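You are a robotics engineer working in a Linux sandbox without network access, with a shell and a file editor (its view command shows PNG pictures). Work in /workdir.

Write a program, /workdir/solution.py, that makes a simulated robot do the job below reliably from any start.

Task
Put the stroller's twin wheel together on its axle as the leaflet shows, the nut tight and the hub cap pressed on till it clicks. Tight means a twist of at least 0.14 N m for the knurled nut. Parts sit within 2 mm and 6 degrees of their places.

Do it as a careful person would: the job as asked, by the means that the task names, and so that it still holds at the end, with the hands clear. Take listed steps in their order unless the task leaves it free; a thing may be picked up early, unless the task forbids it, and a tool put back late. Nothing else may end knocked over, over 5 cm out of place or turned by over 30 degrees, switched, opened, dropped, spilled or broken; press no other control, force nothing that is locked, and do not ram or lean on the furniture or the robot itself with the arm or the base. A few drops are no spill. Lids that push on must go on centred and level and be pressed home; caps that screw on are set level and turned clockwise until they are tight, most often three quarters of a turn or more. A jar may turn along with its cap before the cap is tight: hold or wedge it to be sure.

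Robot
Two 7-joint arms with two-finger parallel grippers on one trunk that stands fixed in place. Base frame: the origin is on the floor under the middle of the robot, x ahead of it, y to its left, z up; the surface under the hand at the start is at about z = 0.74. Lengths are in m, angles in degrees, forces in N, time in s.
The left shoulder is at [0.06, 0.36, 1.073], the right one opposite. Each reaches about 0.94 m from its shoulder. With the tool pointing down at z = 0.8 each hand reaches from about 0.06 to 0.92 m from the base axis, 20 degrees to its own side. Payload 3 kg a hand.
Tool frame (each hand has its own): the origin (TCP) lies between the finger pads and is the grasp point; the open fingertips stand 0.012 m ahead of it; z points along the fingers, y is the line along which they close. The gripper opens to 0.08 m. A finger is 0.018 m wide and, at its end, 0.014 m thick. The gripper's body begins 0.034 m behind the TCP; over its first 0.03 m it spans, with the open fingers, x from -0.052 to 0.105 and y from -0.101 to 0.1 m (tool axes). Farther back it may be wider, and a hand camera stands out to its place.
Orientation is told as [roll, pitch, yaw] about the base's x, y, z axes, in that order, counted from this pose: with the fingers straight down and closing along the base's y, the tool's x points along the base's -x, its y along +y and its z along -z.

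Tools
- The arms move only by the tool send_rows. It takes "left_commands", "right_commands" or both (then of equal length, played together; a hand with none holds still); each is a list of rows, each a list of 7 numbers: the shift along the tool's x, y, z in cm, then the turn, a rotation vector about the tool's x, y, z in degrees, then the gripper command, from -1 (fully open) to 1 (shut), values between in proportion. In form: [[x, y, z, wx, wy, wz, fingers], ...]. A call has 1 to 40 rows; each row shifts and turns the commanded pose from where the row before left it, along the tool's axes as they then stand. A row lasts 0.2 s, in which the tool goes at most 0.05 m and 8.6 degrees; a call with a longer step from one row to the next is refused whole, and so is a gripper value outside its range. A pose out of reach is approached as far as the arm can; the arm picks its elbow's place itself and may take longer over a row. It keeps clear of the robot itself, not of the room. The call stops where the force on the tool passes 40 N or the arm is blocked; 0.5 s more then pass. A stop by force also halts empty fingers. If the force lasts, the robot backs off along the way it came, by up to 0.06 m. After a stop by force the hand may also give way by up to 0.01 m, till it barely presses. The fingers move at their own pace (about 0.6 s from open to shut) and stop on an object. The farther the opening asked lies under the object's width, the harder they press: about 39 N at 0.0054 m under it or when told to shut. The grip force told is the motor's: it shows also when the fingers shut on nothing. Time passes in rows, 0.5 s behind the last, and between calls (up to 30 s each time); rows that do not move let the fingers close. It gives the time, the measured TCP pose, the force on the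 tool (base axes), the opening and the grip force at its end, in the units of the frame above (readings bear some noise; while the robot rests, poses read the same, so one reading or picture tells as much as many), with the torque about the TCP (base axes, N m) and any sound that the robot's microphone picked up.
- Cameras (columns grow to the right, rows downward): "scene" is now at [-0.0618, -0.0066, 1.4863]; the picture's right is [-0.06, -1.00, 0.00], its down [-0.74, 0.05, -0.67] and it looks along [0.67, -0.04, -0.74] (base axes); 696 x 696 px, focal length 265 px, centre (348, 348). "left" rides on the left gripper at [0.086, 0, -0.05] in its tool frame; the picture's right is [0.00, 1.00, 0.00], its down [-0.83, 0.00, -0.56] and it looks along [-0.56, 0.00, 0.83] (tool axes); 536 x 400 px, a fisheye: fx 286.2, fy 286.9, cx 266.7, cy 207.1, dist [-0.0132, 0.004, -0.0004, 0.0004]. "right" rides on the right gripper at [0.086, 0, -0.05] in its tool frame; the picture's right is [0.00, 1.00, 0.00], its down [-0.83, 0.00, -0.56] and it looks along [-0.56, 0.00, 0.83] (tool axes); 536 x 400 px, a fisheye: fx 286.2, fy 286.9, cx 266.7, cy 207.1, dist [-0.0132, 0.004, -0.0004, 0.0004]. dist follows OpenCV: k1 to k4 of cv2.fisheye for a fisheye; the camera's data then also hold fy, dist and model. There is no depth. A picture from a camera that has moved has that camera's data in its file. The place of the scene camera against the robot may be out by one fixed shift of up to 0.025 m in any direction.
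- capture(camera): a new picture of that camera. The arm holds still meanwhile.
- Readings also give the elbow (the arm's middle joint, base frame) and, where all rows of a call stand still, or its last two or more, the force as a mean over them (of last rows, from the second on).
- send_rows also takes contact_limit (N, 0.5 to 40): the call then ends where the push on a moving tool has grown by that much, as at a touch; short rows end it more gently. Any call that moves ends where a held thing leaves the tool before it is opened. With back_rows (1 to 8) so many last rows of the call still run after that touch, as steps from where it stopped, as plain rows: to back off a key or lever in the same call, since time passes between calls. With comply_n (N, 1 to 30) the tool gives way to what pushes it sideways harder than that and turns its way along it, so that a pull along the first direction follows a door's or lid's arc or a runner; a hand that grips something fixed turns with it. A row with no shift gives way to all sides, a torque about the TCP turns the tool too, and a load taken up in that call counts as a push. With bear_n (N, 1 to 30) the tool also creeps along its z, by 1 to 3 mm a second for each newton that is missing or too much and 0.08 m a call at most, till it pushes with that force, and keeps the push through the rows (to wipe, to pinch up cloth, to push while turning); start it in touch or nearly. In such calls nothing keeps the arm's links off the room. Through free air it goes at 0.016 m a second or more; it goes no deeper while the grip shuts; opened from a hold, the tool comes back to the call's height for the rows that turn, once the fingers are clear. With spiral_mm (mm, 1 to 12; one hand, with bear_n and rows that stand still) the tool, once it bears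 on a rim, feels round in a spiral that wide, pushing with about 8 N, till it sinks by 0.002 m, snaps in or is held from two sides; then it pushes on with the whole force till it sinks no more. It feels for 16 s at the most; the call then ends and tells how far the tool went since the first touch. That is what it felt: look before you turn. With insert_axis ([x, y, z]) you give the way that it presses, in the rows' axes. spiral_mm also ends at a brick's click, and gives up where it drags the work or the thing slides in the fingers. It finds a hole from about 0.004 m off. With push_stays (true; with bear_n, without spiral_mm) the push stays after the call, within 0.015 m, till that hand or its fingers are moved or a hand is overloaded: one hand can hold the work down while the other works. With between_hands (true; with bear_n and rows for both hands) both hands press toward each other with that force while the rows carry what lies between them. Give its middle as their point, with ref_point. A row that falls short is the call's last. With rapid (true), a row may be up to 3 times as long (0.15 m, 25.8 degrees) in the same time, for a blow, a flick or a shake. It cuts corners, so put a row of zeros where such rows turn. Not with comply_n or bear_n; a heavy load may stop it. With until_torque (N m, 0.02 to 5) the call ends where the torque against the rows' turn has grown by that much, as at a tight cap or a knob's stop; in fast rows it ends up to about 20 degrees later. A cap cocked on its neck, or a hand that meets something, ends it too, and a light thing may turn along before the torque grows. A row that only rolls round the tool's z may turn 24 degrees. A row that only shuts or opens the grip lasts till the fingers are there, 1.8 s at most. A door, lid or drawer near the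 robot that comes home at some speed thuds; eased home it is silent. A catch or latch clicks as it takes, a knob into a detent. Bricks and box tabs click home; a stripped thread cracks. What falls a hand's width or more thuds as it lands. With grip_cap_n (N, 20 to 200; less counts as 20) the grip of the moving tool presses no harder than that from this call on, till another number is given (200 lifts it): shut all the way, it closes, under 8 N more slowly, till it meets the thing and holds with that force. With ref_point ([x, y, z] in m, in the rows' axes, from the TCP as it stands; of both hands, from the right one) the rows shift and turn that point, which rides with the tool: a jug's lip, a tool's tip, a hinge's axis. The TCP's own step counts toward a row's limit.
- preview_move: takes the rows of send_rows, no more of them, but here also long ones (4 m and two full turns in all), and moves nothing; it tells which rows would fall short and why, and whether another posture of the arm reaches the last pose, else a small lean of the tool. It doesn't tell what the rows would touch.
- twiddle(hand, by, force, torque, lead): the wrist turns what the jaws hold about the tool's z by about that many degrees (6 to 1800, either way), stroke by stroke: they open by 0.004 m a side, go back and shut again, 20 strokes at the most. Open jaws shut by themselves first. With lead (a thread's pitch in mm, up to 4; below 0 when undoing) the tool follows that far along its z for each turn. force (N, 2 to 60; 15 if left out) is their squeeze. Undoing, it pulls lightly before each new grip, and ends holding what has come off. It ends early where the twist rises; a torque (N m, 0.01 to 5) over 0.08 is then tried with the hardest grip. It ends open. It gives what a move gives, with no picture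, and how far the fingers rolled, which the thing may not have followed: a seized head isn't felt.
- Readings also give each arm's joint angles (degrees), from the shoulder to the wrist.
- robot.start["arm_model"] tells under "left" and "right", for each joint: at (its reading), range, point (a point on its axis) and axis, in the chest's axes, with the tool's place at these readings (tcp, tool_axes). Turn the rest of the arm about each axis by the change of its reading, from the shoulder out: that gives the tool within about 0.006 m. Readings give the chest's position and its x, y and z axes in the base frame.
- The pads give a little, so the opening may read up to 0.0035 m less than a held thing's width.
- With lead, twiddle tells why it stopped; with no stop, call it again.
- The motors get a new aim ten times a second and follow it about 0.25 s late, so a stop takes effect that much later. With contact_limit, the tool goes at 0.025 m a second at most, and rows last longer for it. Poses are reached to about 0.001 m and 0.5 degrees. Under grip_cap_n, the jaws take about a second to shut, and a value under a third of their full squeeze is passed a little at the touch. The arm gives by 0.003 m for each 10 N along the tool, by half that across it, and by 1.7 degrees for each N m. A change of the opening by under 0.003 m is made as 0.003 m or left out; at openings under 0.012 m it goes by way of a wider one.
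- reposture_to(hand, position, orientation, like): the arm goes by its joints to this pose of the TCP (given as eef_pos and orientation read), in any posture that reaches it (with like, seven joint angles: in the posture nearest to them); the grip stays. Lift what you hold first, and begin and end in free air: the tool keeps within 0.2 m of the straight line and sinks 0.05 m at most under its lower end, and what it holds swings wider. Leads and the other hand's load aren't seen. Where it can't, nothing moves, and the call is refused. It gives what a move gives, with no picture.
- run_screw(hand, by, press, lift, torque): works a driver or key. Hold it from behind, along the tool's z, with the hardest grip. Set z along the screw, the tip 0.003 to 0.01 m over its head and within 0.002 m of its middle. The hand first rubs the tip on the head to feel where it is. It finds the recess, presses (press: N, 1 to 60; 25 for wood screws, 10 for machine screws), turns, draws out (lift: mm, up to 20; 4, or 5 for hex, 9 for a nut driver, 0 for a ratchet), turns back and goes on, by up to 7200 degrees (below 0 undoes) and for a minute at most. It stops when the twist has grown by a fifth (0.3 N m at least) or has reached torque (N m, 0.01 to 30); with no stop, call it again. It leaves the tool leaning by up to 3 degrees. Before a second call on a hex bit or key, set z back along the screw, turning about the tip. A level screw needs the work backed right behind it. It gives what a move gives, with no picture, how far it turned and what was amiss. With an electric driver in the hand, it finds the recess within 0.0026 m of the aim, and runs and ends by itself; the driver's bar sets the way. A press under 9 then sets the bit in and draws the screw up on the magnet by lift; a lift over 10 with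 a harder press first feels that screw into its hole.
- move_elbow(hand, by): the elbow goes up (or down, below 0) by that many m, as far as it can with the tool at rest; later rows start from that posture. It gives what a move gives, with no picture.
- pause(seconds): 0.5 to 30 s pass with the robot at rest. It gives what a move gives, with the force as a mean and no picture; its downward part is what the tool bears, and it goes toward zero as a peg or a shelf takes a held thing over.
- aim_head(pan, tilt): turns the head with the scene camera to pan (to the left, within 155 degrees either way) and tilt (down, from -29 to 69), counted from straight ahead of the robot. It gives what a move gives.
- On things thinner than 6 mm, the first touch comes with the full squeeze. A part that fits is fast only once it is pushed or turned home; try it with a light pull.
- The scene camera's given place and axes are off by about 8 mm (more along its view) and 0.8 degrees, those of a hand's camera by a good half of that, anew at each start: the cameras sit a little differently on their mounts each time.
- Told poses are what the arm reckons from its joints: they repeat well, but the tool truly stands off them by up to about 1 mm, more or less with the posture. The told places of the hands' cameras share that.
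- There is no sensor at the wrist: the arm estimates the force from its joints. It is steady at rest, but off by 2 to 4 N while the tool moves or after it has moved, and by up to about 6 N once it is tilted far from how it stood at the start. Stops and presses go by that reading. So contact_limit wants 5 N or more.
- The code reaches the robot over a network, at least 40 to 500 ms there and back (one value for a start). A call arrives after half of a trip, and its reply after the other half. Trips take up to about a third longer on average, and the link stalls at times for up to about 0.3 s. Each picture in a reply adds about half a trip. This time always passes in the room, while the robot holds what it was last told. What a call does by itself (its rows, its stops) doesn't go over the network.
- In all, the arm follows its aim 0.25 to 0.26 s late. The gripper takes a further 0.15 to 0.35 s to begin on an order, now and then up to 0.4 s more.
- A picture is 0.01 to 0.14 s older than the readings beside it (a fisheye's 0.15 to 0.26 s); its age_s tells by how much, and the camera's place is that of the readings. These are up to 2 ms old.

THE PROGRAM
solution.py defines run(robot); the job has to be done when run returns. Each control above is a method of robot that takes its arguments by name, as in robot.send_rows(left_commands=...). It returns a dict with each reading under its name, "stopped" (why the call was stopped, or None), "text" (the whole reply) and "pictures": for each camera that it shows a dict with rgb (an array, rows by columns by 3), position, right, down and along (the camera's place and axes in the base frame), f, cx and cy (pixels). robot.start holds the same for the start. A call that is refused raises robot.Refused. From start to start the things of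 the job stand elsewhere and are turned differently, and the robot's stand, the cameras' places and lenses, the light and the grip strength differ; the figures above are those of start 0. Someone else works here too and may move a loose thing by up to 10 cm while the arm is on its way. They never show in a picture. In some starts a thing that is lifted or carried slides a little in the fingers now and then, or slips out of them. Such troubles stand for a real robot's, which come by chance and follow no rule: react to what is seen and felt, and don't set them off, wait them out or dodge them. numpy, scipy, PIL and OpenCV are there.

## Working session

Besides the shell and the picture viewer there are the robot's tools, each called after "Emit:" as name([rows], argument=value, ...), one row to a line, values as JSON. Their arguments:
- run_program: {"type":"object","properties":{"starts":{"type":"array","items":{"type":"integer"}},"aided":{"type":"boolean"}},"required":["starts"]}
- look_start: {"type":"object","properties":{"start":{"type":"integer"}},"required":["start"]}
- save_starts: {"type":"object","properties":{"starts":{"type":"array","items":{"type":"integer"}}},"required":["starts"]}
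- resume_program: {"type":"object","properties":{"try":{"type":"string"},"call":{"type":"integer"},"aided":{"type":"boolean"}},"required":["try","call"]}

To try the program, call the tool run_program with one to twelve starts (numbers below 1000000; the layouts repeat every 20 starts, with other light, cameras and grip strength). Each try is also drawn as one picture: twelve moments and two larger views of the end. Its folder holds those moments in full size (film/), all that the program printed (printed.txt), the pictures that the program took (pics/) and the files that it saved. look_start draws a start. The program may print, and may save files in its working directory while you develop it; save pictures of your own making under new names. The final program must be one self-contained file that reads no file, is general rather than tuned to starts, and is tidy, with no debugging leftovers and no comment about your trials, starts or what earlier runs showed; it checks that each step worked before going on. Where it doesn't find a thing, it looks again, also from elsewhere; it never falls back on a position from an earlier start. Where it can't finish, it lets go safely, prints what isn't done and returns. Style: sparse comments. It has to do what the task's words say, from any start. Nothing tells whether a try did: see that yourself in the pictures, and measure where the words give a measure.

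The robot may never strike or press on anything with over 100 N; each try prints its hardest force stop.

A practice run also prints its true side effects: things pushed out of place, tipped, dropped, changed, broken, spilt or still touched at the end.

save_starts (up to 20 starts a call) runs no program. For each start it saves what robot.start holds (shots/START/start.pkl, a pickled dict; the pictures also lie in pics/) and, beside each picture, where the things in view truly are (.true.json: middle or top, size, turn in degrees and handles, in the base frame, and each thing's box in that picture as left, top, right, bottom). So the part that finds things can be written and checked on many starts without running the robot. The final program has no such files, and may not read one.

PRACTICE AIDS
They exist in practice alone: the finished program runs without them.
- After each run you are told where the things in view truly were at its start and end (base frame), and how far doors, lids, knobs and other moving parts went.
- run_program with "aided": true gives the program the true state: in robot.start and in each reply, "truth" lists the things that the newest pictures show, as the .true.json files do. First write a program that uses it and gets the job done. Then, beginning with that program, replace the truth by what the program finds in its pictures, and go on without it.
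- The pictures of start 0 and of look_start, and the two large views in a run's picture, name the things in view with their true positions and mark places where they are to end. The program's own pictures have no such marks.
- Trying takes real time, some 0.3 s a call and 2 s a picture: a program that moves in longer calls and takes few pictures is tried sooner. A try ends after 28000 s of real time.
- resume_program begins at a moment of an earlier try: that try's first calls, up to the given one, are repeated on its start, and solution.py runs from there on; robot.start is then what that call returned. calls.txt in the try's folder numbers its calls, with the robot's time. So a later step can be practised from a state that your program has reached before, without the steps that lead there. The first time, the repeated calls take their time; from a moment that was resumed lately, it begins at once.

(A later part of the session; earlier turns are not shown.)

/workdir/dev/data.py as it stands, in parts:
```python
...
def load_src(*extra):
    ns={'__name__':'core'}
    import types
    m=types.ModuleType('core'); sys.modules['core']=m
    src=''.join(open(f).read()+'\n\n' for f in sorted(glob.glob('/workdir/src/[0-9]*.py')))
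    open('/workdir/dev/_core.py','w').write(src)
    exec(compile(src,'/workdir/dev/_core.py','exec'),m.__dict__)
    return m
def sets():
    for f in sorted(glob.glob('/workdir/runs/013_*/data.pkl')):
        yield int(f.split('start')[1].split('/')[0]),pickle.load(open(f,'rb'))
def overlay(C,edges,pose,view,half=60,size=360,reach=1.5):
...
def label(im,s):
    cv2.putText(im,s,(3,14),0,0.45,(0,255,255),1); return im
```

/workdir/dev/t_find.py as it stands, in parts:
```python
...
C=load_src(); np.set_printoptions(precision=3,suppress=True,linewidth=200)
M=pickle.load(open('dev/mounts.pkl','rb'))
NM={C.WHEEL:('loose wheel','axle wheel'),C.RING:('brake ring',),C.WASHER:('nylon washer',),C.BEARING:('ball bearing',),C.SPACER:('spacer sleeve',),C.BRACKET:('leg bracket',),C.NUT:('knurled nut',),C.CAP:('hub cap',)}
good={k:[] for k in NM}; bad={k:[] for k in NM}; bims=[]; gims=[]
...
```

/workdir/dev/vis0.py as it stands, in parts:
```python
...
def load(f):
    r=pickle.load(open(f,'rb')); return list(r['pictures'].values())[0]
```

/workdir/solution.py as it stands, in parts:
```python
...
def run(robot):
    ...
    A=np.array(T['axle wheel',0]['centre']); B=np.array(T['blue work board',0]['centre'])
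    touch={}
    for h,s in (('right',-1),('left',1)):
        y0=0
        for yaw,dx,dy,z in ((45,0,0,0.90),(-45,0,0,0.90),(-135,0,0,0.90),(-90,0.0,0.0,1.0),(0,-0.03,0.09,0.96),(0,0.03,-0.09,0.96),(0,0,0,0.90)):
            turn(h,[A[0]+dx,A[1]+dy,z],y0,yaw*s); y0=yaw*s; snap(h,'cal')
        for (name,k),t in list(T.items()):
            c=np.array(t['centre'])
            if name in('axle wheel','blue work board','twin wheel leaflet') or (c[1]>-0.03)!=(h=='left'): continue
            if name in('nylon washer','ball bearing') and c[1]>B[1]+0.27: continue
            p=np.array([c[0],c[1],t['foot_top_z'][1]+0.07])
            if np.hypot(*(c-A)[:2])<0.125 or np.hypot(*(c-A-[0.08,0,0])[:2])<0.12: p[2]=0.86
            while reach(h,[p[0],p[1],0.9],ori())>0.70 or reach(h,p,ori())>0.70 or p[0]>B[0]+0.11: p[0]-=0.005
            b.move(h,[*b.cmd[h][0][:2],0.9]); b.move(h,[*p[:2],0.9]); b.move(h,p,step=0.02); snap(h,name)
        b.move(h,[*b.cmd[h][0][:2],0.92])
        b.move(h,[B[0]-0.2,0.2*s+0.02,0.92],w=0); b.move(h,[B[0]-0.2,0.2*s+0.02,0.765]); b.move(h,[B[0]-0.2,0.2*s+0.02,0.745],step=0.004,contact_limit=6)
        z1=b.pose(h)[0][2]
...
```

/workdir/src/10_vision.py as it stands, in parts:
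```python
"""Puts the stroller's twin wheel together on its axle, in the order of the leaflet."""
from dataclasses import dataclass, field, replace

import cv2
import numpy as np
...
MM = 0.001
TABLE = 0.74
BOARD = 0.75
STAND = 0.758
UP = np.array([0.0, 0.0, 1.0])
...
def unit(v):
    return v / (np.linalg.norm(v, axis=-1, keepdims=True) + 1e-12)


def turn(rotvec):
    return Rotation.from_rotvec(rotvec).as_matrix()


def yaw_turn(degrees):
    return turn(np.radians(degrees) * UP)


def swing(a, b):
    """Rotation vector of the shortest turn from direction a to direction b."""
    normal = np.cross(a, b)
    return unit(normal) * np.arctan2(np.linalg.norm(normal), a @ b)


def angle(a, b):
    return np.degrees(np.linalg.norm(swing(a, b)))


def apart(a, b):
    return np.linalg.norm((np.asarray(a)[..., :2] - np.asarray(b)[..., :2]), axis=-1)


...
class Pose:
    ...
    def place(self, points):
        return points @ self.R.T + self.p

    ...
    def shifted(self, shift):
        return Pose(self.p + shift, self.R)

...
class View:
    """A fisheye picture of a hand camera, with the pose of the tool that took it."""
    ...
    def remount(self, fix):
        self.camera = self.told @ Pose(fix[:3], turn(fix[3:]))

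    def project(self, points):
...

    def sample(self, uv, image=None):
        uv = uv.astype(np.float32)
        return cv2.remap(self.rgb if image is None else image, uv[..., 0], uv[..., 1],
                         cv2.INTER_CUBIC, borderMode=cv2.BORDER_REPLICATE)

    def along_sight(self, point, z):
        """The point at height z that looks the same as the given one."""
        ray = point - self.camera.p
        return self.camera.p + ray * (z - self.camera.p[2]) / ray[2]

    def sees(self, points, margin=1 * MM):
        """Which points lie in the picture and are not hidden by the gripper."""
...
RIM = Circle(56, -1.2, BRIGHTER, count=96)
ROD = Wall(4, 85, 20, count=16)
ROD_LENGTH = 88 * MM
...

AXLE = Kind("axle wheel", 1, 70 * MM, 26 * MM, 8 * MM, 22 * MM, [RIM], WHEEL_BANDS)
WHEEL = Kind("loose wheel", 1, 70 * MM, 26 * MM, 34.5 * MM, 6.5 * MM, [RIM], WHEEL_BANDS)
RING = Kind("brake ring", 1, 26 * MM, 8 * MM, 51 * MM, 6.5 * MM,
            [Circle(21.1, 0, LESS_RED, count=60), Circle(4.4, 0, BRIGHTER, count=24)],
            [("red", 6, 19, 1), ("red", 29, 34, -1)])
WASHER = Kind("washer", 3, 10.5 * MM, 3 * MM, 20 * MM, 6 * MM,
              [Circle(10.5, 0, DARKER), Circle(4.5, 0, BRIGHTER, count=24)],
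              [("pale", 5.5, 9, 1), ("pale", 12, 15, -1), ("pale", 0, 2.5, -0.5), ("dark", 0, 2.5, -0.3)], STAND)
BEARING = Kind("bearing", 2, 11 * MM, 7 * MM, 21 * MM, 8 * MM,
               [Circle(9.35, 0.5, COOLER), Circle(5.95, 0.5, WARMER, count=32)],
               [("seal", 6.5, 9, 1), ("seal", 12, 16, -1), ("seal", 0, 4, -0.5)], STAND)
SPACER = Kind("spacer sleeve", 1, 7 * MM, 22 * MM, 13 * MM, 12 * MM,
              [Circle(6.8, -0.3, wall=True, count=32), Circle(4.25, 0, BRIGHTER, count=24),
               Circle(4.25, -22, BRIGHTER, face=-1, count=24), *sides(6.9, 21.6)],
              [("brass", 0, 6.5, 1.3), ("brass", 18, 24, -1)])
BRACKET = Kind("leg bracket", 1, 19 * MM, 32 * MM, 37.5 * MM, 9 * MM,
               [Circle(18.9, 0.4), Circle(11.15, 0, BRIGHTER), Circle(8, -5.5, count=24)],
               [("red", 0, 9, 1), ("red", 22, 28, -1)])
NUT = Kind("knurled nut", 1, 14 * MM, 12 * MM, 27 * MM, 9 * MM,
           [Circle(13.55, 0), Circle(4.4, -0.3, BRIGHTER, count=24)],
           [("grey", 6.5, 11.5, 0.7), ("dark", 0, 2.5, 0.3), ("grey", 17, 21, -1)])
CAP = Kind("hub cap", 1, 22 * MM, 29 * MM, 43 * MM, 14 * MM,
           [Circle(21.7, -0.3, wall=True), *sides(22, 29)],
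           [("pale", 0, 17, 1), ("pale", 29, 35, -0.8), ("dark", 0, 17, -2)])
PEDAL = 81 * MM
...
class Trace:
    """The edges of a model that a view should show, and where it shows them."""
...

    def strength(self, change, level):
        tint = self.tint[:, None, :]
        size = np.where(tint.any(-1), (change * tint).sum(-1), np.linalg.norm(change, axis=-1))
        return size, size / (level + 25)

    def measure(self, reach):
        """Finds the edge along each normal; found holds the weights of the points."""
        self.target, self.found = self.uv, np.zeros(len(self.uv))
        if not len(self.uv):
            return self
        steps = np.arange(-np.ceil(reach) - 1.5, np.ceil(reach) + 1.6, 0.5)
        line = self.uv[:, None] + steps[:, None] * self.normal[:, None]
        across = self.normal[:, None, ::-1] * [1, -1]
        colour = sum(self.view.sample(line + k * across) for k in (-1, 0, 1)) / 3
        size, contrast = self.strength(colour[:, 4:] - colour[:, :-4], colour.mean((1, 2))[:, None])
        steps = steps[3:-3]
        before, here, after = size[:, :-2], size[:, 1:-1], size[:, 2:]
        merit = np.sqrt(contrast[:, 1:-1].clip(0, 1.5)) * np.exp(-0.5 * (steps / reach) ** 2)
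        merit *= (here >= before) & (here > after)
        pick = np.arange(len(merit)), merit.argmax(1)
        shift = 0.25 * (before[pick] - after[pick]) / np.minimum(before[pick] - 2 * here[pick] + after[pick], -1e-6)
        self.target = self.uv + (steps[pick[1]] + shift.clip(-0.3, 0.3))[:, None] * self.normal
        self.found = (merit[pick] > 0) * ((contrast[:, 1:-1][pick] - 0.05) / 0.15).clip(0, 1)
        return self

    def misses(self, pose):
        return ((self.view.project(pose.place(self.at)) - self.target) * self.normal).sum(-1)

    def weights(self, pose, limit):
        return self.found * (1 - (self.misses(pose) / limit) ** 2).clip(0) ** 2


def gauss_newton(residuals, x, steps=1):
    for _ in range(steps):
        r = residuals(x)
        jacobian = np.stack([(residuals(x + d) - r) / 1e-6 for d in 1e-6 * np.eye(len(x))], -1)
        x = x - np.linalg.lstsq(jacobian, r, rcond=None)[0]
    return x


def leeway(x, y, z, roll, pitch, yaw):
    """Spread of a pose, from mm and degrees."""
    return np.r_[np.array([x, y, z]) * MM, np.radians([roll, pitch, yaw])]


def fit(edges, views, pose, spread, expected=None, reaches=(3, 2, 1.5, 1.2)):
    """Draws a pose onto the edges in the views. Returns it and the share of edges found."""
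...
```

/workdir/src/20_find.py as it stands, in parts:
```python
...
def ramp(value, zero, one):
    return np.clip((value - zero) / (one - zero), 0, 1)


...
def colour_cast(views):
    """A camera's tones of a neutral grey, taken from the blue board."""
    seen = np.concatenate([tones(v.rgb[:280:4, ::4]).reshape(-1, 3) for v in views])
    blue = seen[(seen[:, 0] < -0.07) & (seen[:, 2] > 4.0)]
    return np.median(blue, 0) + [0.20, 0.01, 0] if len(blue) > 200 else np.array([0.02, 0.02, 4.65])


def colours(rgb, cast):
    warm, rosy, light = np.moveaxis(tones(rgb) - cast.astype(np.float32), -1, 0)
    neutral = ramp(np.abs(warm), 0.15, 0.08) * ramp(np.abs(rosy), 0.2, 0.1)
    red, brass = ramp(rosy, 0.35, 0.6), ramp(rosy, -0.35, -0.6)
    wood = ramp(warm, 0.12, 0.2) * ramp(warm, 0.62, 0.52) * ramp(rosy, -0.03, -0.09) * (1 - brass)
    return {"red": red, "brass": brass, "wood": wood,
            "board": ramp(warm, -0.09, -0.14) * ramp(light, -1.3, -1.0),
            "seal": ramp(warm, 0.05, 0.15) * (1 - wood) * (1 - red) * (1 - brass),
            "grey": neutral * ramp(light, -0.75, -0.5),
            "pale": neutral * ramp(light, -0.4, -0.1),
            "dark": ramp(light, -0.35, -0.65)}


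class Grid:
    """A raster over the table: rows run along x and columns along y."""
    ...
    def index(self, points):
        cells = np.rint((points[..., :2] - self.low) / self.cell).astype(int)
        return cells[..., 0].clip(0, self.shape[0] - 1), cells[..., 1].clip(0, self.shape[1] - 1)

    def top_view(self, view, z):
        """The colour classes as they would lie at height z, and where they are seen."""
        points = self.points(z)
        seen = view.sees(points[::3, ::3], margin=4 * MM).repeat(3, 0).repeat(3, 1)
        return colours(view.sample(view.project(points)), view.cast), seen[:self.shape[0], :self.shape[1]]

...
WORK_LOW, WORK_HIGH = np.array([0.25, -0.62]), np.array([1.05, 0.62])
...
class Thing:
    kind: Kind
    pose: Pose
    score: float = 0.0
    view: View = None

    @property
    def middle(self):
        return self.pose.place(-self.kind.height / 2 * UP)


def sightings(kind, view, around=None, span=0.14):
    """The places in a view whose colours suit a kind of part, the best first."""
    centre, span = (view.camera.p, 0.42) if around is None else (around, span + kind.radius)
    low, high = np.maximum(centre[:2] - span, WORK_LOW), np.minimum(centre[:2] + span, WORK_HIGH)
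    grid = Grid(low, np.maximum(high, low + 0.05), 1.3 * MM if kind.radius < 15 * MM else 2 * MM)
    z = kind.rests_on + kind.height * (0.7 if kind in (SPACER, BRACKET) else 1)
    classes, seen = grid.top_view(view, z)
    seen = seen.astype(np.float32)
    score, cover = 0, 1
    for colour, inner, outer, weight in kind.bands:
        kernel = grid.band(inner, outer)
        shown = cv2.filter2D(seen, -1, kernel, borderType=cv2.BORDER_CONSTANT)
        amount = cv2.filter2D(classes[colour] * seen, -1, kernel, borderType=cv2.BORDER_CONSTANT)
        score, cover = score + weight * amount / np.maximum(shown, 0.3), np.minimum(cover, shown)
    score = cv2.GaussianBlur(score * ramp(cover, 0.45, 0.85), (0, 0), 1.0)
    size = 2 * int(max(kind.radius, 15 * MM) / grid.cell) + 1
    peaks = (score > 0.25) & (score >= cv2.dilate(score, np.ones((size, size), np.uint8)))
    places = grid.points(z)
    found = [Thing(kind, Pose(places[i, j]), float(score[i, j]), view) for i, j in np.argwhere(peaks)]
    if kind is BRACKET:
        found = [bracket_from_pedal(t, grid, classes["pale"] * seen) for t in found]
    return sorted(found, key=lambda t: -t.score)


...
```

View /workdir/dev/a.png

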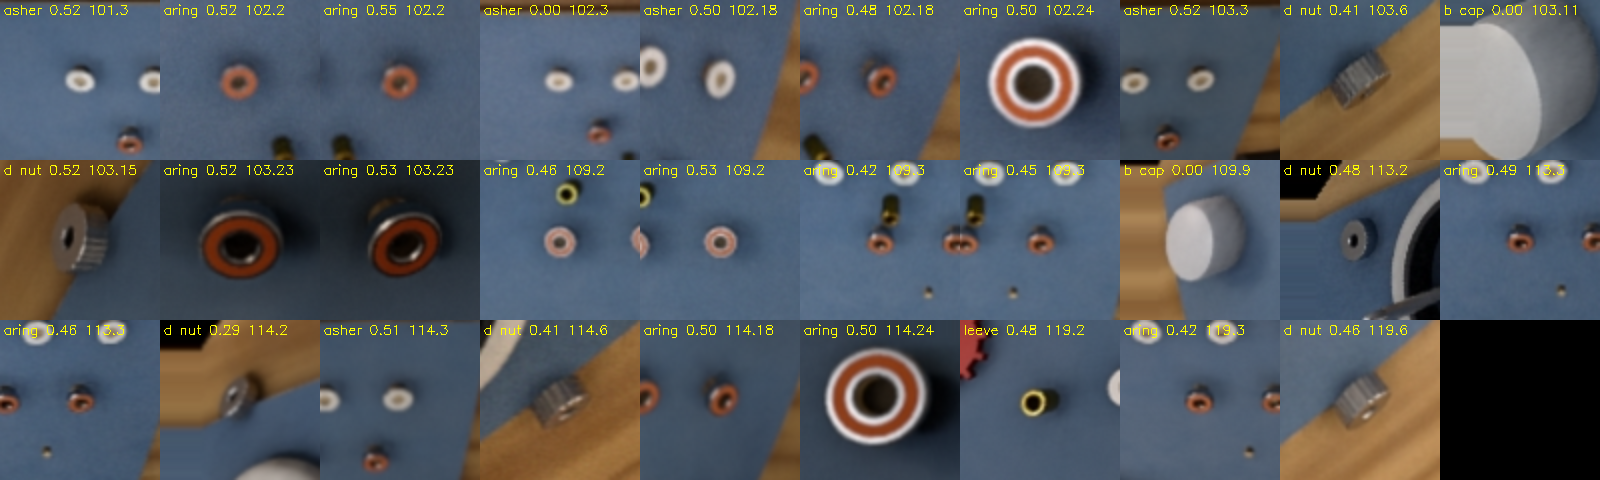

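View /workdir/dev/b.png

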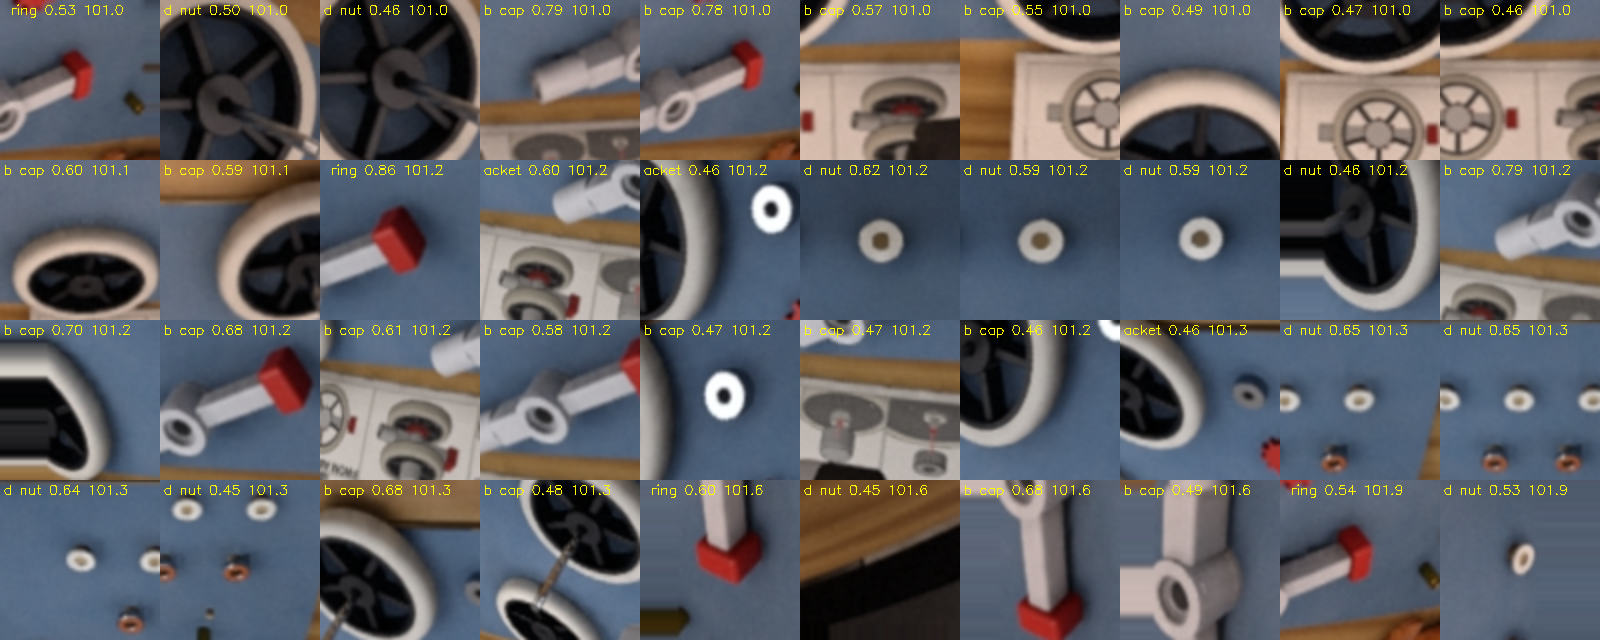

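```bash
cd /workdir && python3 - <<'E'
s=open('src/10_vision.py').read()
s=s.replace('''    def along_sight(self''','''    @cached_property
    def slopes(self):
        """Colour gradients along columns and rows, as contrasts."""
        smooth = cv2.GaussianBlur(self.rgb, (0, 0), 0.9)
        level = cv2.GaussianBlur(smooth.mean(-1), (0, 0), 2.5)[..., None] + 25
        return [cv2.Sobel(smooth, cv2.CV_32F, *d) / 4 / level for d in ((1, 0), (0, 1))]

    def along_sight(self''')
s=s.replace('''from dataclasses import dataclass, field, replace
''','''from dataclasses import dataclass, field
from functools import cached_property
''')
s=s.replace('''    def sample(self, uv, image=None):
        uv = uv.astype(np.float32)
        return cv2.remap(self.rgb if image is None else image, uv[..., 0], uv[..., 1],
                         cv2.INTER_CUBIC, borderMode=cv2.BORDER_REPLICATE)
''','''    def sample(self, uv, image=None, method=cv2.INTER_CUBIC):
        uv = uv.astype(np.float32)
        return cv2.remap(self.rgb if image is None else image, uv[..., 0], uv[..., 1],
                         method, borderMode=cv2.BORDER_REPLICATE)
''')
s=s.replace('''    def strength(self, change, level):
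        tint = self.tint[:, None, :]
        size = np.where(tint.any(-1), (change * tint).sum(-1), np.linalg.norm(change, axis=-1))
        return size, size / (level + 25)
''','''    def strength(self, change):
        tint = self.tint[:, None, :]
        return np.where(tint.any(-1), (change * tint).sum(-1), np.linalg.norm(change, axis=-1))

    def sweep(self, pose, shifts):
        """How well the picture's gradients suit the model at each shift from the pose."""
        if len(self.at) < 12:
            return np.zeros(len(shifts))
        uv = self.view.project(pose.place(self.at)[:, None] + shifts)
        gx, gy = (self.view.sample(uv, g, cv2.INTER_LINEAR) for g in self.view.slopes)
        nx, ny = self.normal.T[:, :, None, None].astype(np.float32)
        excess = self.strength(gx * nx + gy * ny) - np.linalg.norm(gx * ny - gy * nx, axis=-1)
        return np.sqrt((excess / 0.4).clip(0, 1)).sum(0) / max(len(self.at), 40)
''')
s=s.replace('''        size, contrast = self.strength(colour[:, 4:] - colour[:, :-4], colour.mean((1, 2))[:, None])
''','''        size = self.strength(colour[:, 4:] - colour[:, :-4])
        contrast = size / (colour.mean((1, 2))[:, None] + 25)
''')
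s=s.rstrip()+'''


def lattice(spans, step):
    """Shifts on a regular grid, given in mm."""
    axes = [np.arange(-(s // step), s // step + 1) * step * MM for s in spans]
    return np.stack(np.meshgrid(*axes), -1).reshape(-1, 3)


def best_guesses(edges, view, guesses, shifts, keep):
    """Slides each guess to where it suits the view best, and keeps the best of them."""
    ranked = []
    for guess in guesses:
        scores = Trace(edges, guess, view).sweep(guess, shifts)
        ranked.append((scores.max(), guess.shifted(shifts[scores.argmax()])))
    return [pose for _, pose in sorted(ranked, key=lambda r: -r[0])[:keep]]
'''
s=s.replace('''           [("grey", 6.5, 11.5, 0.7), ("dark", 0, 2.5, 0.3), ("grey", 17, 21, -1)])''','''           [("grey", 6.5, 11.5, 0.7), ("dark", 0, 2.5, 0.2), ("grey", 19, 23, -0.5), ("other", 21, 27, -0.5)])''')
s=s.replace('''[("pale", 0, 17, 1), ("pale", 29, 35, -0.8), ("dark", 0, 17, -2)]''','''[("grey", 0, 18, 1), ("other", 35, 42, -1.2), ("dark", 0, 18, -2)]''')
s=s.replace('''[("red", 6, 19, 1), ("red", 29, 34, -1)]''','''[("red", 6, 22, 1), ("red", 31, 36, -1)]''')
s=s.replace('''[("brass", 0, 6.5, 1.3), ("brass", 18, 24, -1)]''','''[("brass", 0, 6.5, 1), ("brass", 18, 24, -1), ("other", 18, 24, -0.4)]''')
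s=s.replace('''[("seal", 6.5, 9, 1), ("seal", 12, 16, -1), ("seal", 0, 4, -0.5)]''','''[("seal", 6.5, 9, 1.3), ("seal", 12, 16, -1), ("seal", 0, 4, -0.5)]''')
open('src/10_vision.py','w').write(s)
s=open('src/20_find.py').read()
s=s.replace('''    return {"red": red, "brass": brass, "wood": wood,
            "board": ramp(warm, -0.09, -0.14) * ramp(light, -1.3, -1.0),
''','''    board = ramp(warm, -0.09, -0.14) * ramp(light, -1.3, -1.0)
    return {"red": red, "brass": brass, "wood": wood, "board": board, "other": 1 - wood - board,
''')
s=s.replace("(0.7 if kind in (SPACER, BRACKET) else 1)","(0.6 if kind in (SPACER, BRACKET, CAP) else 1)")
s=s.replace('''    view: View = None

    @property
    def middle(self):
        return self.pose.place(-self.kind.height / 2 * UP)
''','''    view: View = None

    @property
    def middle(self):
        return self.pose.place(-self.kind.height / 2 * UP)

    @property
    def foot(self):
        """The height of its lowest point."""
        slant = np.sin(np.radians(self.pose.tilt))
        if self.kind in (AXLE, WHEEL):
            return self.middle[2] - 57 * MM * slant - self.kind.height / 2
        return self.middle[2] - self.kind.radius * slant - self.kind.height / 2 * abs(self.pose.axis[2])

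    def discs(self):
        """Upright cylinders that hold its shape, each as the middle of its top and a radius."""
        kind, pose = self.kind, self.pose
        top = 2 * self.middle[2] - self.foot
        slant = np.sin(np.radians(pose.tilt))
        shape = [(np.r_[self.middle[:2], top], np.hypot(kind.radius, kind.height / 2 * slant))]
        if kind is AXLE:
            shape += [(pose.place(z * ROD_LENGTH * UP), 5 * MM) for z in (0.4, 0.7, 1)]
        if kind is BRACKET:
            shape += [(pose.place(np.array([x, 0, -4]) * MM), 12 * MM) for x in range(-84, 76, 6)]
            shape += [(pose.place(np.array([PEDAL, 0, 0])), 19 * MM)]
        return shape
''')
s+='''

# ---------------------------------------------------------------- measuring a part's pose

def resting(kind, axis, level, sighting):
    """The pose of a part with that axis which rests at that level, where it was sighted."""
    thing = Thing(kind, Pose(np.zeros(3), turn(swing(UP, axis)) @ sighting.pose.R))
    middle_z = level + thing.middle[2] - thing.foot
    shown = kind.height * (0 if kind in (SPACER, CAP) else 0.5) * axis
    if kind is BRACKET:
        return thing.pose.shifted(np.r_[sighting.pose.p[:2], middle_z] - thing.middle * UP)
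    return thing.pose.shifted(sighting.view.along_sight(sighting.pose.p, middle_z + shown[2]) - shown - thing.middle)


def locate(sighting, views):
    """Fits a sighted part, which may lie level, lean on an edge or lie on its side."""
    kind, edges = sighting.kind, sighting.kind.edges
    levels = (TABLE, BOARD, STAND) if kind.rests_on == STAND else (TABLE, BOARD)
    compass = [yaw_turn(a)[:, 0] for a in range(0, 360, 15)]
    lean = np.arcsin(min(0.5, (BOARD - TABLE) / (1.33 * kind.radius)))
    guesses = [resting(kind, turn(k * lean * d) @ UP, TABLE, sighting) for k in (0.75, 1.3) for d in compass[::3]]
    if kind is SPACER:
        guesses = [resting(kind, d, z, sighting) for d in compass[:12] for z in levels]
    shifts = lattice((21, 21, 0) if kind is BRACKET else (12, 12, 0), 1.2)
    reaches = (5, 3, 2, 1.5, 1.2)

    def settled(pose):
        thing = Thing(kind, pose, view=sighting.view)
        level = min(levels, key=lambda z: abs(z - thing.foot))
        axis = UP if pose.tilt < 45 else unit(pose.axis * [1, 1, 0])
        if angle(axis, pose.axis) < min(6.0, 0.45 * np.degrees(lean)) and abs(level - thing.foot) < 4.5 * MM:
            thing.pose = Pose(pose.p, turn(swing(pose.axis, axis)) @ pose.R)
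            thing.pose = thing.pose.shifted((level - thing.foot) * UP)
            spread = leeway(5, 5, 0.01, 0.01, 0.01, 1) if axis is UP else leeway(5, 5, 0.3, 1, 1, 10)
            thing.pose, share = fit(edges, views, thing.pose, spread)
            thing.score = share + 0.04
        else:
            thing.pose, share = fit(edges, views, pose, leeway(5, 5, 5, 10, 10, 1), reaches=reaches[3:])
            thing.score = share - 0.1 * ramp(TABLE - thing.foot, 2 * MM, 6 * MM)
        return thing

    starts = best_guesses(edges, sighting.view, [resting(kind, UP, z, sighting) for z in levels], shifts, 3)
    starts += best_guesses(edges, sighting.view, guesses, shifts, 3)
    spread = leeway(5, 5, 3, 6, 6, 10 if kind is SPACER else 1)
    return max((settled(fit(edges, views, s, spread, reaches=reaches)[0]) for s in starts), key=lambda t: t.score)


def rod_share(wheel, views):
    """How plainly an axle stands up from a wheel."""
    shares = []
    for view in views:
        pose, share = fit([RIM], [view], wheel.pose, leeway(9, 9, 9, 5, 5, 1), reaches=(14, 9, 5, 3, 2))
        if share > 0.5:
            pose, _ = fit([RIM, ROD], [view], pose, leeway(9, 9, 9, 5, 5, 1), reaches=(2, 1.5))
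            shares += list(Trace([ROD], pose, view).measure(1.2).weights(pose, 1.5))
    return sum(shares) / max(len(shares), 16)


def calibrate(views, guess, fix):
    """Finds how a camera sits on its hand from views of one wheel. Returns the fix and the share of rim found."""
    def wheel(x):
        thing = Thing(AXLE, Pose(guess.p, turn(np.r_[x[9:], 0])))
        return thing.pose.shifted(x[6:9] + (level - thing.foot) * UP)

    x, level = np.r_[fix, np.zeros(3), swing(UP, guess.axis)[:2]], Thing(AXLE, guess).foot
    spread = np.r_[leeway(8, 8, 10, 1, 1, 1), 0.05, 0.05, 1e-5, 0.2, 0.2]
    for reach in (18, 14, 10, 6, 4, 2, 1.5, 1.5):
        for view in views:
            view.remount(x[:6])
        traces = [Trace([RIM], wheel(x), v).measure(reach) for v in views]
        roots = [np.sqrt(t.weights(wheel(x), 1.5 * reach)) for t in traces]

        def residuals(y):
            for view in views:
                view.remount(y[:6])
            pose = wheel(y)
            return np.concatenate([w * t.misses(pose) for w, t in zip(roots, traces)] + [y / spread])

        x = gauss_newton(residuals, x, 2)
    residuals(x)
    return x[:6], wheel(x), np.concatenate([t.weights(wheel(x), 1.0) for t in traces]).mean()
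'''
open('src/20_find.py','w').write(s)
E
cat > src/30_bench.py <<'E'
# ---------------------------------------------------------------- the workbench

LOOSE = (WHEEL, BRACKET, RING, WASHER, BEARING, CAP, SPACER, NUT)
LEAFLET_SLOPE = np.tan(np.radians(70))


class Bench:
    """What is known of the table: its surfaces, what stands at the back and where the parts are."""

    def __init__(self, views):
        self.grid = Grid(WORK_LOW, WORK_HIGH + [0.1, 0], 2 * MM)
        self.things, self.stands = [], []
        board, wood, neutral = (np.zeros(self.grid.shape, np.float32) for _ in range(3))
        for view in views:
            classes, seen = self.grid.top_view(view, BOARD)
            board = np.maximum(board, classes["board"] * seen)
            classes, seen = self.grid.top_view(view, TABLE)
            wood = np.maximum(wood, classes["wood"] * seen)
            neutral = np.maximum(neutral, classes["grey"] * seen)
        self.on_board = self.outline(board > 0.5)
        self.bare = np.where(self.on_board, board > 0.5, wood > 0.5)
        self.fixed = np.maximum(np.where(self.on_board, BOARD, TABLE), self.backdrop(neutral))

    @staticmethod
    def outline(blue):
        blue = cv2.morphologyEx(blue.astype(np.uint8), cv2.MORPH_OPEN, np.ones((5, 5), np.uint8))
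        _, labels, stats, _ = cv2.connectedComponentsWithStats(blue)
        inside = np.zeros(blue.shape, np.uint8)
        if len(stats) > 1:
            large = 1 + np.flatnonzero(stats[1:, cv2.CC_STAT_AREA] > 0.2 * stats[1:, cv2.CC_STAT_AREA].max())
            corners = cv2.boxPoints(cv2.minAreaRect(cv2.findNonZero(np.isin(labels, large).astype(np.uint8))))
            cv2.fillConvexPoly(inside, np.rint(corners).astype(np.int32), 1)
        return inside > 0

    def backdrop(self, neutral):
        """Heights of the leaflet and of whatever else stands behind the board."""
        cell = self.grid.cell
        rows, columns = (np.arange(n) for n in self.grid.shape)
        back = np.median([c.max() for c in map(np.flatnonzero, self.on_board.T) if len(c)] or [rows[-30]])
        ahead = cv2.blur((~self.bare).astype(np.float32), (1, 20), anchor=(0, 0))
        blocked = (ahead > 0.85) & ~self.bare & (rows[:, None] > back + 2)
        foot = np.where(blocked.any(0), blocked.argmax(0), rows[-1]).astype(float)
        sheet = cv2.blur(neutral, (5, 25), anchor=(2, 0))[foot.astype(int), columns] > 0.6
        sheet &= (foot < back + 0.12 / cell) & self.on_board.any(0)
        if sheet.sum() > 40:
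            lines = [foot[c] + s * (columns - c) for s in np.arange(-0.2, 0.2, 0.01) for c in columns[sheet][::8]]
            line = max(lines, key=lambda f: (np.abs(f - foot)[sheet] < 1.5).sum() - (foot - f > 3)[sheet].sum())
            first, last = columns[sheet][[0, -1]]
            sheet[max(first - 4, 0):last + 5] = True
            foot[sheet] = line[sheet]
        rise = (rows[:, None] - foot) * cell * LEAFLET_SLOPE
        return TABLE + rise.clip(0, np.where(sheet, 0.28, 0.10))

    def heights(self, margin, without=None, extra=()):
        """A height map of everything, grown sideways by the margin."""
        grown = int(round(margin / self.grid.cell))
        heights = cv2.dilate(self.fixed.astype(np.float32), np.ones((2 * grown + 1,) * 2, np.uint8))
        discs = [d for t in self.things if t is not without for d in t.discs()]
        discs += [(s, 7 * MM) for s in self.stands] + list(extra)
        for top, radius in discs:
            n = int((radius + margin) / self.grid.cell) + 2
            i, j = self.grid.index(top)
            i, j = np.ogrid[max(i - n, 0):min(i + n, heights.shape[0]), max(j - n, 0):min(j + n, heights.shape[1])]
            x, y = self.grid.low - top[:2]
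            inside = np.hypot(x + i * self.grid.cell, y + j * self.grid.cell) < radius + margin
            heights[i, j] = np.where(inside, np.maximum(heights[i, j], top[2]), heights[i, j])
        return heights

    def unexplained(self, sightings, without=None):
        """Leaves out sightings off the table, and those that are really something else that is known."""
        heights = self.heights(5 * MM, without)
        heights[heights <= STAND + 1 * MM] = 0
        nearby = cv2.blur(self.bare.astype(np.float32), (101, 101))
        kept = []
        for s in sightings:
            line = np.array([s.view.along_sight(s.pose.p, z) for z in np.arange(BOARD + 5 * MM, 0.88, 3 * MM)])
            if (heights[self.grid.index(line)] < line[:, 2]).all() and nearby[self.grid.index(s.pose.p)] > 0.25:
                kept.append(s)
        return kept

    def candidates(self, kind, views, around=None, without=None):
        """Sightings of a kind, one for each place, ranked by how well the steeper views agree."""
        found = self.unexplained([s for v in views for s in sightings(kind, v, around)], without)
        for s in found:
            s.score *= 1 - 0.3 * ramp(angle(s.view.camera.p - s.pose.p, UP), 20, 60)
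        places = []
        for s in sorted(found, key=lambda s: -s.score):
            if all(apart(s.pose.p, other.pose.p) > max(1.5 * kind.radius, 0.02) for other in places):
                places.append(s)
        return places

    def take_stock(self, views, wanted):
        """Adds the wanted numbers of parts to the things that are known."""
        for kind in LOOSE:
            if wanted.get(kind):
                for sighting in self.candidates(kind, views)[:wanted[kind]]:
                    sighting.pose = resting(kind, UP, self.level_for(kind, sighting.pose.p), sighting)
                    self.things.append(sighting)

    def level_for(self, kind, place):
        return kind.rests_on if self.on_board[self.grid.index(place)] else TABLE

    def of_kind(self, kind):
        return [t for t in self.things if t.kind is kind]
E
cat > dev/t_survey.py <<'E'
import sys,time; sys.path.insert(0,'/workdir/dev')
from data import *
C=load_src(); np.set_printoptions(precision=3,suppress=True,linewidth=200)
M=pickle.load(open('dev/mounts.pkl','rb'))
NM={C.WHEEL:('loose wheel','axle wheel'),C.RING:('brake ring',),C.WASHER:('nylon washer',),C.BEARING:('ball bearing',),C.SPACER:('spacer sleeve',),C.BRACKET:('leg bracket',),C.NUT:('knurled nut',),C.CAP:('hub cap',)}
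ims=[]
for n,d in sets():
    t0=time.time()
    V=[C.View(v['pic'],C.Pose(*v['pose']),0.08,M[n,v['hand']]*float(sys.argv[1])) for v in d['views'][:4]]
    for h in('left','right'):
        cast=C.colour_cast([w for w,v in zip(V[:4],d['views']) if v['hand']==h])
        for w,v in zip(V,d['views']):
            if v['hand']==h: w.cast=cast
    B=C.Bench(V); B.take_stock(V,{k:2 if k is C.WHEEL else k.count for k in C.LOOSE})
    T=[t for v in d['views'][:4] for t in v['truth']]
    s=''
    for th in B.things:
        t=min([t for t in T if t['name'] in NM[th.kind]],key=lambda t:C.apart(t['centre'],th.middle))
        s+=' %s %.2f/%.0f'%(th.kind.name[-4:],th.score,C.apart(t['centre'],th.middle)*1e3)
        if th.kind is C.WHEEL: s+='(%s %.2f)'%(t['name'][0],C.rod_share(th,V))
    print(n,s,'%.1fs'%(time.time()-t0))
    H=B.heights(0); im=cv2.applyColorMap((np.sqrt((H-0.74).clip(0)/0.28)*255).astype(np.uint8),cv2.COLORMAP_TURBO); im[~B.bare]=im[~B.bare]*0.6
    L=[t for t in T if t['name']=='twin wheel leaflet'][0]; R=C.yaw_turn(L['yaw'])
    q=np.array([[a*.21,b*.0965,0] for a,b in((1,1),(1,-1),(-1,-1),(-1,1))])@R.T+L['centre']; i,j=B.grid.index(q); cv2.polylines(im,[np.c_[j,i].astype(np.int32)],True,(255,255,255))
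    ims.append(label(im[::-1,::-1][:,45:-45].copy(),str(n)))
sheet(ims,3)
E
export OMP_NUM_THREADS=1; python3 dev/t_survey.py 0;  python3 dev/t_survey.py 1
```

```text
101  heel 0.64/4(a 0.77) heel 0.63/3(l 0.15) cket 0.71/2 ring 0.86/6 sher 0.80/6 sher 0.78/7 sher 0.77/7 ring 0.90/4 ring 0.89/4  cap 0.81/8 eeve 0.70/1  nut 0.77/9 2.8s
102  heel 0.74/4(l 0.23) heel 0.71/7(a 0.75) cket 0.68/8 ring 0.79/2 sher 0.67/7 sher 0.66/7 sher 0.62/6 ring 0.75/7 ring 0.71/7  cap 0.95/7 eeve 0.56/7  nut 0.82/8 2.5s
103  heel 0.78/3(l 0.32) heel 0.68/7(a 0.83) cket 0.66/6 ring 0.96/2 sher 0.81/1 sher 0.79/2 sher 0.73/1 ring 0.87/0 ring 0.82/0  cap 0.90/7 eeve 0.69/12  nut 0.64/10 2.8s
108  heel 0.66/2(a 0.83) heel 0.66/1(l 0.24) cket 0.63/6 ring 0.83/7 sher 0.75/3 sher 0.74/4 sher 0.71/4 ring 0.81/3 ring 0.80/3  cap 0.92/2 eeve 0.63/4  nut 0.77/4 2.6s
109  heel 0.75/4(l 0.14) heel 0.65/7(a 0.79) cket 0.72/7 ring 0.81/7 sher 0.79/6 sher 0.75/6 sher 0.72/6 ring 0.76/5 ring 0.68/5  cap 0.84/7 eeve 0.54/2  nut 0.68/8 2.4s
113  heel 0.66/5(l 0.23) heel 0.56/6(a 0.86) cket 0.69/5 ring 0.87/6 sher 0.85/5 sher 0.84/5 sher 0.83/5 ring 0.92/4 ring 0.81/4  cap 1.00/3 eeve 0.66/0  nut 0.68/5 2.5s
114  heel 0.71/5(l 0.12) heel 0.64/8(a 0.81) cket 0.74/4 ring 0.82/5 sher 0.80/6 sher 0.77/7 sher 0.76/8 ring 0.91/6 ring 0.85/5  cap 0.84/7 eeve 0.62/6  nut 0.67/8 2.6s
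115  heel 0.73/5(a 0.74) heel 0.68/5(l 0.13) cket 0.69/6 ring 0.91/5 sher 0.78/4 sher 0.73/4 sher 0.70/5 ring 0.91/6 ring 0.85/8  cap 0.86/12 eeve 0.58/13  nut 0.74/7 2.5s
101  heel 0.70/1(l 0.19) heel 0.70/0(a 0.76) cket 0.73/3 ring 0.85/1 sher 0.82/1 sher 0.81/0 sher 0.80/0 ring 0.83/0 ring 0.82/0  cap 0.80/8 eeve 0.68/2  nut 0.76/1 2.5s
102  heel 0.68/2(l 0.24) heel 0.64/3(a 0.75) cket 0.65/3 ring 0.80/4 sher 0.69/1 sher 0.67/1 sher 0.63/1 ring 0.75/1 ring 0.74/1  cap 0.95/2 eeve 0.56/2  nut 0.81/1 2.5s
103  heel 0.73/3(l 0.30) heel 0.64/3(a 0.83) cket 0.69/7 ring 0.97/1 sher 0.80/1 sher 0.79/1 sher 0.73/1 ring 0.83/1 ring 0.83/1  cap 0.90/4 eeve 0.70/1  nut 0.64/4 2.6s
108  heel 0.73/1(l 0.25) heel 0.66/9(a 0.84) cket 0.64/10 ring 0.82/3 sher 0.75/1 sher 0.75/1 sher 0.72/1 ring 0.82/2 ring 0.79/2  cap 0.92/5 eeve 0.63/2  nut 0.77/2 2.6s
109  heel 0.78/2(l 0.14) heel 0.68/1(a 0.79) cket 0.71/3 ring 0.82/2 sher 0.78/1 sher 0.77/1 sher 0.73/1 ring 0.78/1 ring 0.70/2  cap 0.86/5 eeve 0.54/0  nut 0.69/3 2.7s
113  heel 0.73/1(l 0.23) heel 0.60/3(a 0.86) cket 0.71/0 ring 0.88/4 sher 0.83/1 sher 0.83/2 sher 0.83/1 ring 0.93/1 ring 0.81/0  cap 1.00/1 eeve 0.65/3  nut 0.67/2 2.8s
114  heel 0.68/2(l 0.12) heel 0.67/2(a 0.81) cket 0.73/0 ring 0.81/3 sher 0.81/2 sher 0.80/2 sher 0.77/2 ring 0.87/2 ring 0.83/1  cap 0.84/1 eeve 0.63/4  nut 0.68/3 2.6s
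115  heel 0.73/7(a 0.75) heel 0.68/1(l 0.13) cket 0.69/2 ring 0.91/1 sher 0.81/1 sher 0.77/1 sher 0.75/1 ring 0.89/1 ring 0.83/1  cap 0.87/6 eeve 0.58/3  nut 0.74/1 2.8sTraceback (most recent call last):
  File "/workdir/dev/t_survey.py", line 23, in <module>
    L=[t for t in T if t['name']=='twin wheel leaflet'][0]; R=C.yaw_turn(L['yaw'])
      ~~~~~~~~~~~~~~~~~~~~~~~~~~~~~~~~~~~~~~~~~~~~~~~~~^^^
IndexError: list index out of range
Traceback (most recent call last):
  File "/workdir/dev/t_survey.py", line 23, in <module>
    L=[t for t in T if t['name']=='twin wheel leaflet'][0]; R=C.yaw_turn(L['yaw'])
      ~~~~~~~~~~~~~~~~~~~~~~~~~~~~~~~~~~~~~~~~~~~~~~~~~^^^
IndexError: list index out of range
```

View /workdir/dev/a.png

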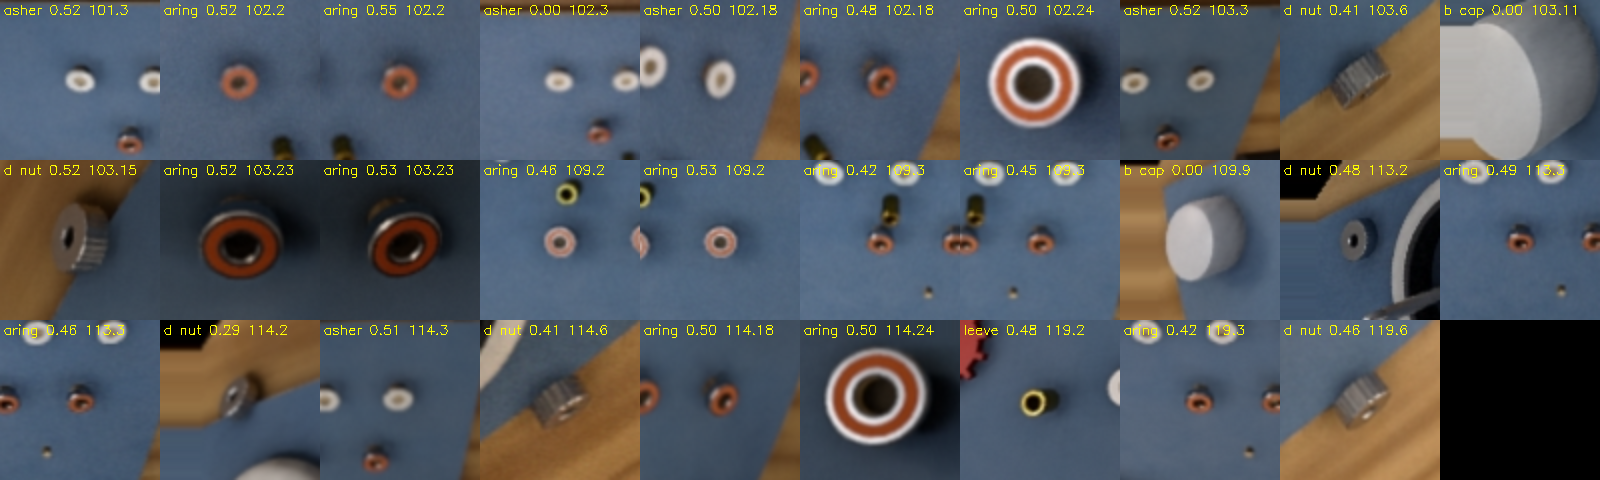

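```bash
cd /workdir && sed -i "s/L=\[t for t in T if/L=[t for t in d['truth'] if/" dev/t_survey.py && export OMP_NUM_THREADS=1 && python3 dev/t_survey.py 1 | tail -1
cat > dev/t_loc.py <<'E'
import sys,time; sys.path.insert(0,'/workdir/dev')
from data import *
C=load_src(); np.set_printoptions(precision=1,suppress=True,linewidth=200)
M=pickle.load(open('dev/mounts.pkl','rb'))
NM={'loose wheel':C.WHEEL,'brake ring':C.RING,'nylon washer':C.WASHER,'ball bearing':C.BEARING,'spacer sleeve':C.SPACER,'leg bracket':C.BRACKET,'knurled nut':C.NUT,'hub cap':C.CAP}
out={k:[] for k in NM}; ims=[]
for n,d in sets():
    V=[C.View(v['pic'],C.Pose(*v['pose']),0.08,M[n,v['hand']]) for v in d['views']]
    for h in('left','right'):
        cast=C.colour_cast([w for w,v in zip(V[:4],d['views']) if v['hand']==h])
        for w,v in zip(V,d['views']):
            if v['hand']==h: w.cast=cast
    for w,v in zip(V,d['views']):
        if v['tag'] not in NM: continue
        k=NM[v['tag']]
        ts=[t for t in v['truth'] if t['name']==v['tag']]
        if not ts: continue
        t=min(ts,key=lambda t:np.hypot(*(np.array(t['centre'])-v['pose'][0])[:2])); c=np.array(t['centre'])
        O=[w2 for w2,v2 in zip(V,d['views']) if v2['hand']==v['hand'] and w2 is not w and any(u['name']==t['name'] and u['centre']==t['centre'] for u in v2['truth']) and w2.sees(c[None],0.01)[0]]
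        O=sorted(O,key=lambda o:np.linalg.norm(o.camera.p-c))[:1]
        S=[s for s in C.sightings(k,w,c) if C.apart(s.pose.p,c)<0.03]
        if not S: out[v['tag']].append('%d none'%n); continue
        t0=time.time(); th=C.locate(S[0],[w]+O)
        out[v['tag']].append('%d q%.2f %s t%.0f/%d'%(n,th.score,(th.middle-c)*1e3,th.pose.tilt,t['tilt'])+(' y%.0f'%((np.degrees(np.arctan2(th.pose.R[1,0],th.pose.R[0,0]))-t['yaw']+90)%180-90) if k is C.BRACKET else ''))
        if t['tilt'] or th.score<0.6: ims.append(label(overlay(C,k.edges,th.pose,w,half=int(k.radius*2300)+18,size=260),'%d %.2f'%(n,th.score)))
for k in out: print(k,'; '.join(out[k]))
print(time.time()-t0)
sheet(ims,6,'dev/b.png')
E
python3 dev/t_loc.py
```

```text
119  heel 0.80/2(l 0.25) heel 0.66/1(a 0.79) cket 0.71/3 ring 0.83/2 sher 0.84/1 sher 0.84/1 sher 0.82/0 ring 0.87/1 ring 0.81/1  cap 0.84/6 eeve 0.64/1  nut 0.73/1 2.8s
loose wheel 101 q0.99 [ 0.7  0.8 -0. ] t0/0; 102 q0.93 [-0.4 -0.2  0. ] t0/0; 103 q0.98 [-0.7  0.   0. ] t0/0; 108 q0.66 [-0.1 -2.  -0.1] t4/0; 109 q0.96 [-0.6  1.6 -0. ] t0/0; 113 q1.01 [0.2 0.9 0. ] t0/0; 114 q1.02 [-1.5  0.4 -0. ] t0/0; 115 q0.55 [ 3.5 -3.2 -2.6] t3/0; 119 q0.87 [-0.6 -0.3  0. ] t0/0
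brake ring 101 q0.67 [-0.3  0.6 -0. ] t0/0; 102 q0.55 [-0.1 -0.4  0. ] t0/0; 103 q0.76 [-0.2 -0.1 -0. ] t0/0; 108 q0.37 [-1.7 -2.   0. ] t0/0; 109 q0.69 [-0.8 -0.3 -0. ] t0/0; 113 q0.72 [-0.8 -0.3  0. ] t18/17; 114 q0.64 [ 0.1 -0.8 -0.4] t15/15; 115 q0.62 [0.5 0.4 0. ] t0/0; 119 q0.64 [-0.3 -0.2 -0. ] t0/0
nylon washer 101 q0.90 [-0.2  0.4  0.5] t0/0; 102 q0.92 [ 0.1 -0.5  0.5] t0/0; 103 q0.96 [-0.4 -0.1  0.5] t0/0; 108 q0.51 [ 1.  -1.3  0.5] t0/0; 109 q0.91 [-0.1  0.6  0.5] t0/0; 113 q0.87 [-1.1 -0.7  0.5] t0/0; 114 q0.92 [-0.7 -1.   0.5] t0/0; 115 q0.80 [ 0.4 -0.2  0.5] t0/0; 119 q0.93 [0.1 0.4 0.5] t0/0
ball bearing 101 q1.00 [-0.3  0.5  0.5] t0/0; 102 q0.75 [ 0.2 -0.2  0.5] t0/0; 103 q1.00 [-0.3  0.1  0.5] t0/0; 108 q0.53 [0.4 1.5 0.5] t0/0; 109 q1.00 [0.  0.4 0.5] t0/0; 113 q0.95 [-0.7 -0.5  0.5] t0/0; 114 q0.78 [-0.3  0.   0.5] t0/0; 115 q0.64 [1.1 0.2 0.5] t0/0; 119 q1.00 [-0.2 -0.2  0.5] t0/0
spacer sleeve 101 q0.78 [-0.4  0.5 -0. ] t0/0; 102 q0.62 [-0.1 -0.5 -0. ] t0/0; 103 q0.40 [0.3 3.9 0.5] t88/90; 108 q0.56 [ 2.1 -0.8  0. ] t0/0; 109 q0.75 [-0.2  0.3 -0. ] t0/0; 113 q0.69 [-0.7 -0.7  0. ] t0/0; 114 q0.62 [-0.5 -1.  -0. ] t0/0; 115 q0.70 [1.7 0.3 0. ] t0/0; 119 q0.76 [ 0.4  0.1 -0. ] t0/0
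leg bracket 101 q0.79 [ 0.4 -1.3  0. ] t0/0 y-4; 102 q0.71 [-0.1  0.5  0. ] t0/0 y-4; 103 q0.66 [-1.4  0.9 -0. ] t0/0 y2; 108 q0.44 [ 3.8 -0.1  0. ] t0/0 y1; 109 q0.73 [-2.4  2.1  0. ] t0/0 y2; 113 q0.73 [-2.1 -1.7  0. ] t0/0 y-2; 114 q0.76 [-1.1 -2.7  0. ] t0/0 y-4; 115 q0.71 [2.3 0.2 0. ] t0/0 y1; 119 q0.77 [-0.4 -1.3  0. ] t0/0 y-2
knurled nut 101 q0.83 [-0.3  0.5 -0. ] t0/0; 102 q0.82 [-0.4 -0.5 -0. ] t0/0; 103 q0.79 [-0.4  0.1 -0. ] t35/37; 108 q0.43 [ 5.8 -0.8 -4.6] t9/0; 109 q0.81 [-0.6  1.2 -0. ] t0/0; 113 q0.88 [ 0.5  0.8 -0. ] t0/0; 114 q0.82 [-1.1 -0.   0.9] t27/33; 115 q0.66 [ 0.8 -0.1  0. ] t0/0; 119 q0.74 [-0.   0.  -0.5] t30/33
hub cap 101 q0.77 [ 1.4  0.4 -3.1] t22/22; 102 q0.63 [-0.1 -0.2 -0.5] t0/0; 103 q0.65 [-0.4  0.  -0.5] t0/0; 108 q0.73 [ 0.4 -1.1 -0.5] t0/0; 109 q0.63 [-0.3  1.4 -0.5] t0/0; 113 q0.64 [ 0.3  0.8 -0.5] t0/0; 114 q0.69 [-1.   0.7 -0.5] t0/0; 115 q0.68 [ 0.2 -0.8 -0.5] t0/0; 119 q0.75 [-0.6 -0.8 -1.7] t19/18
0.5140442848205566
```

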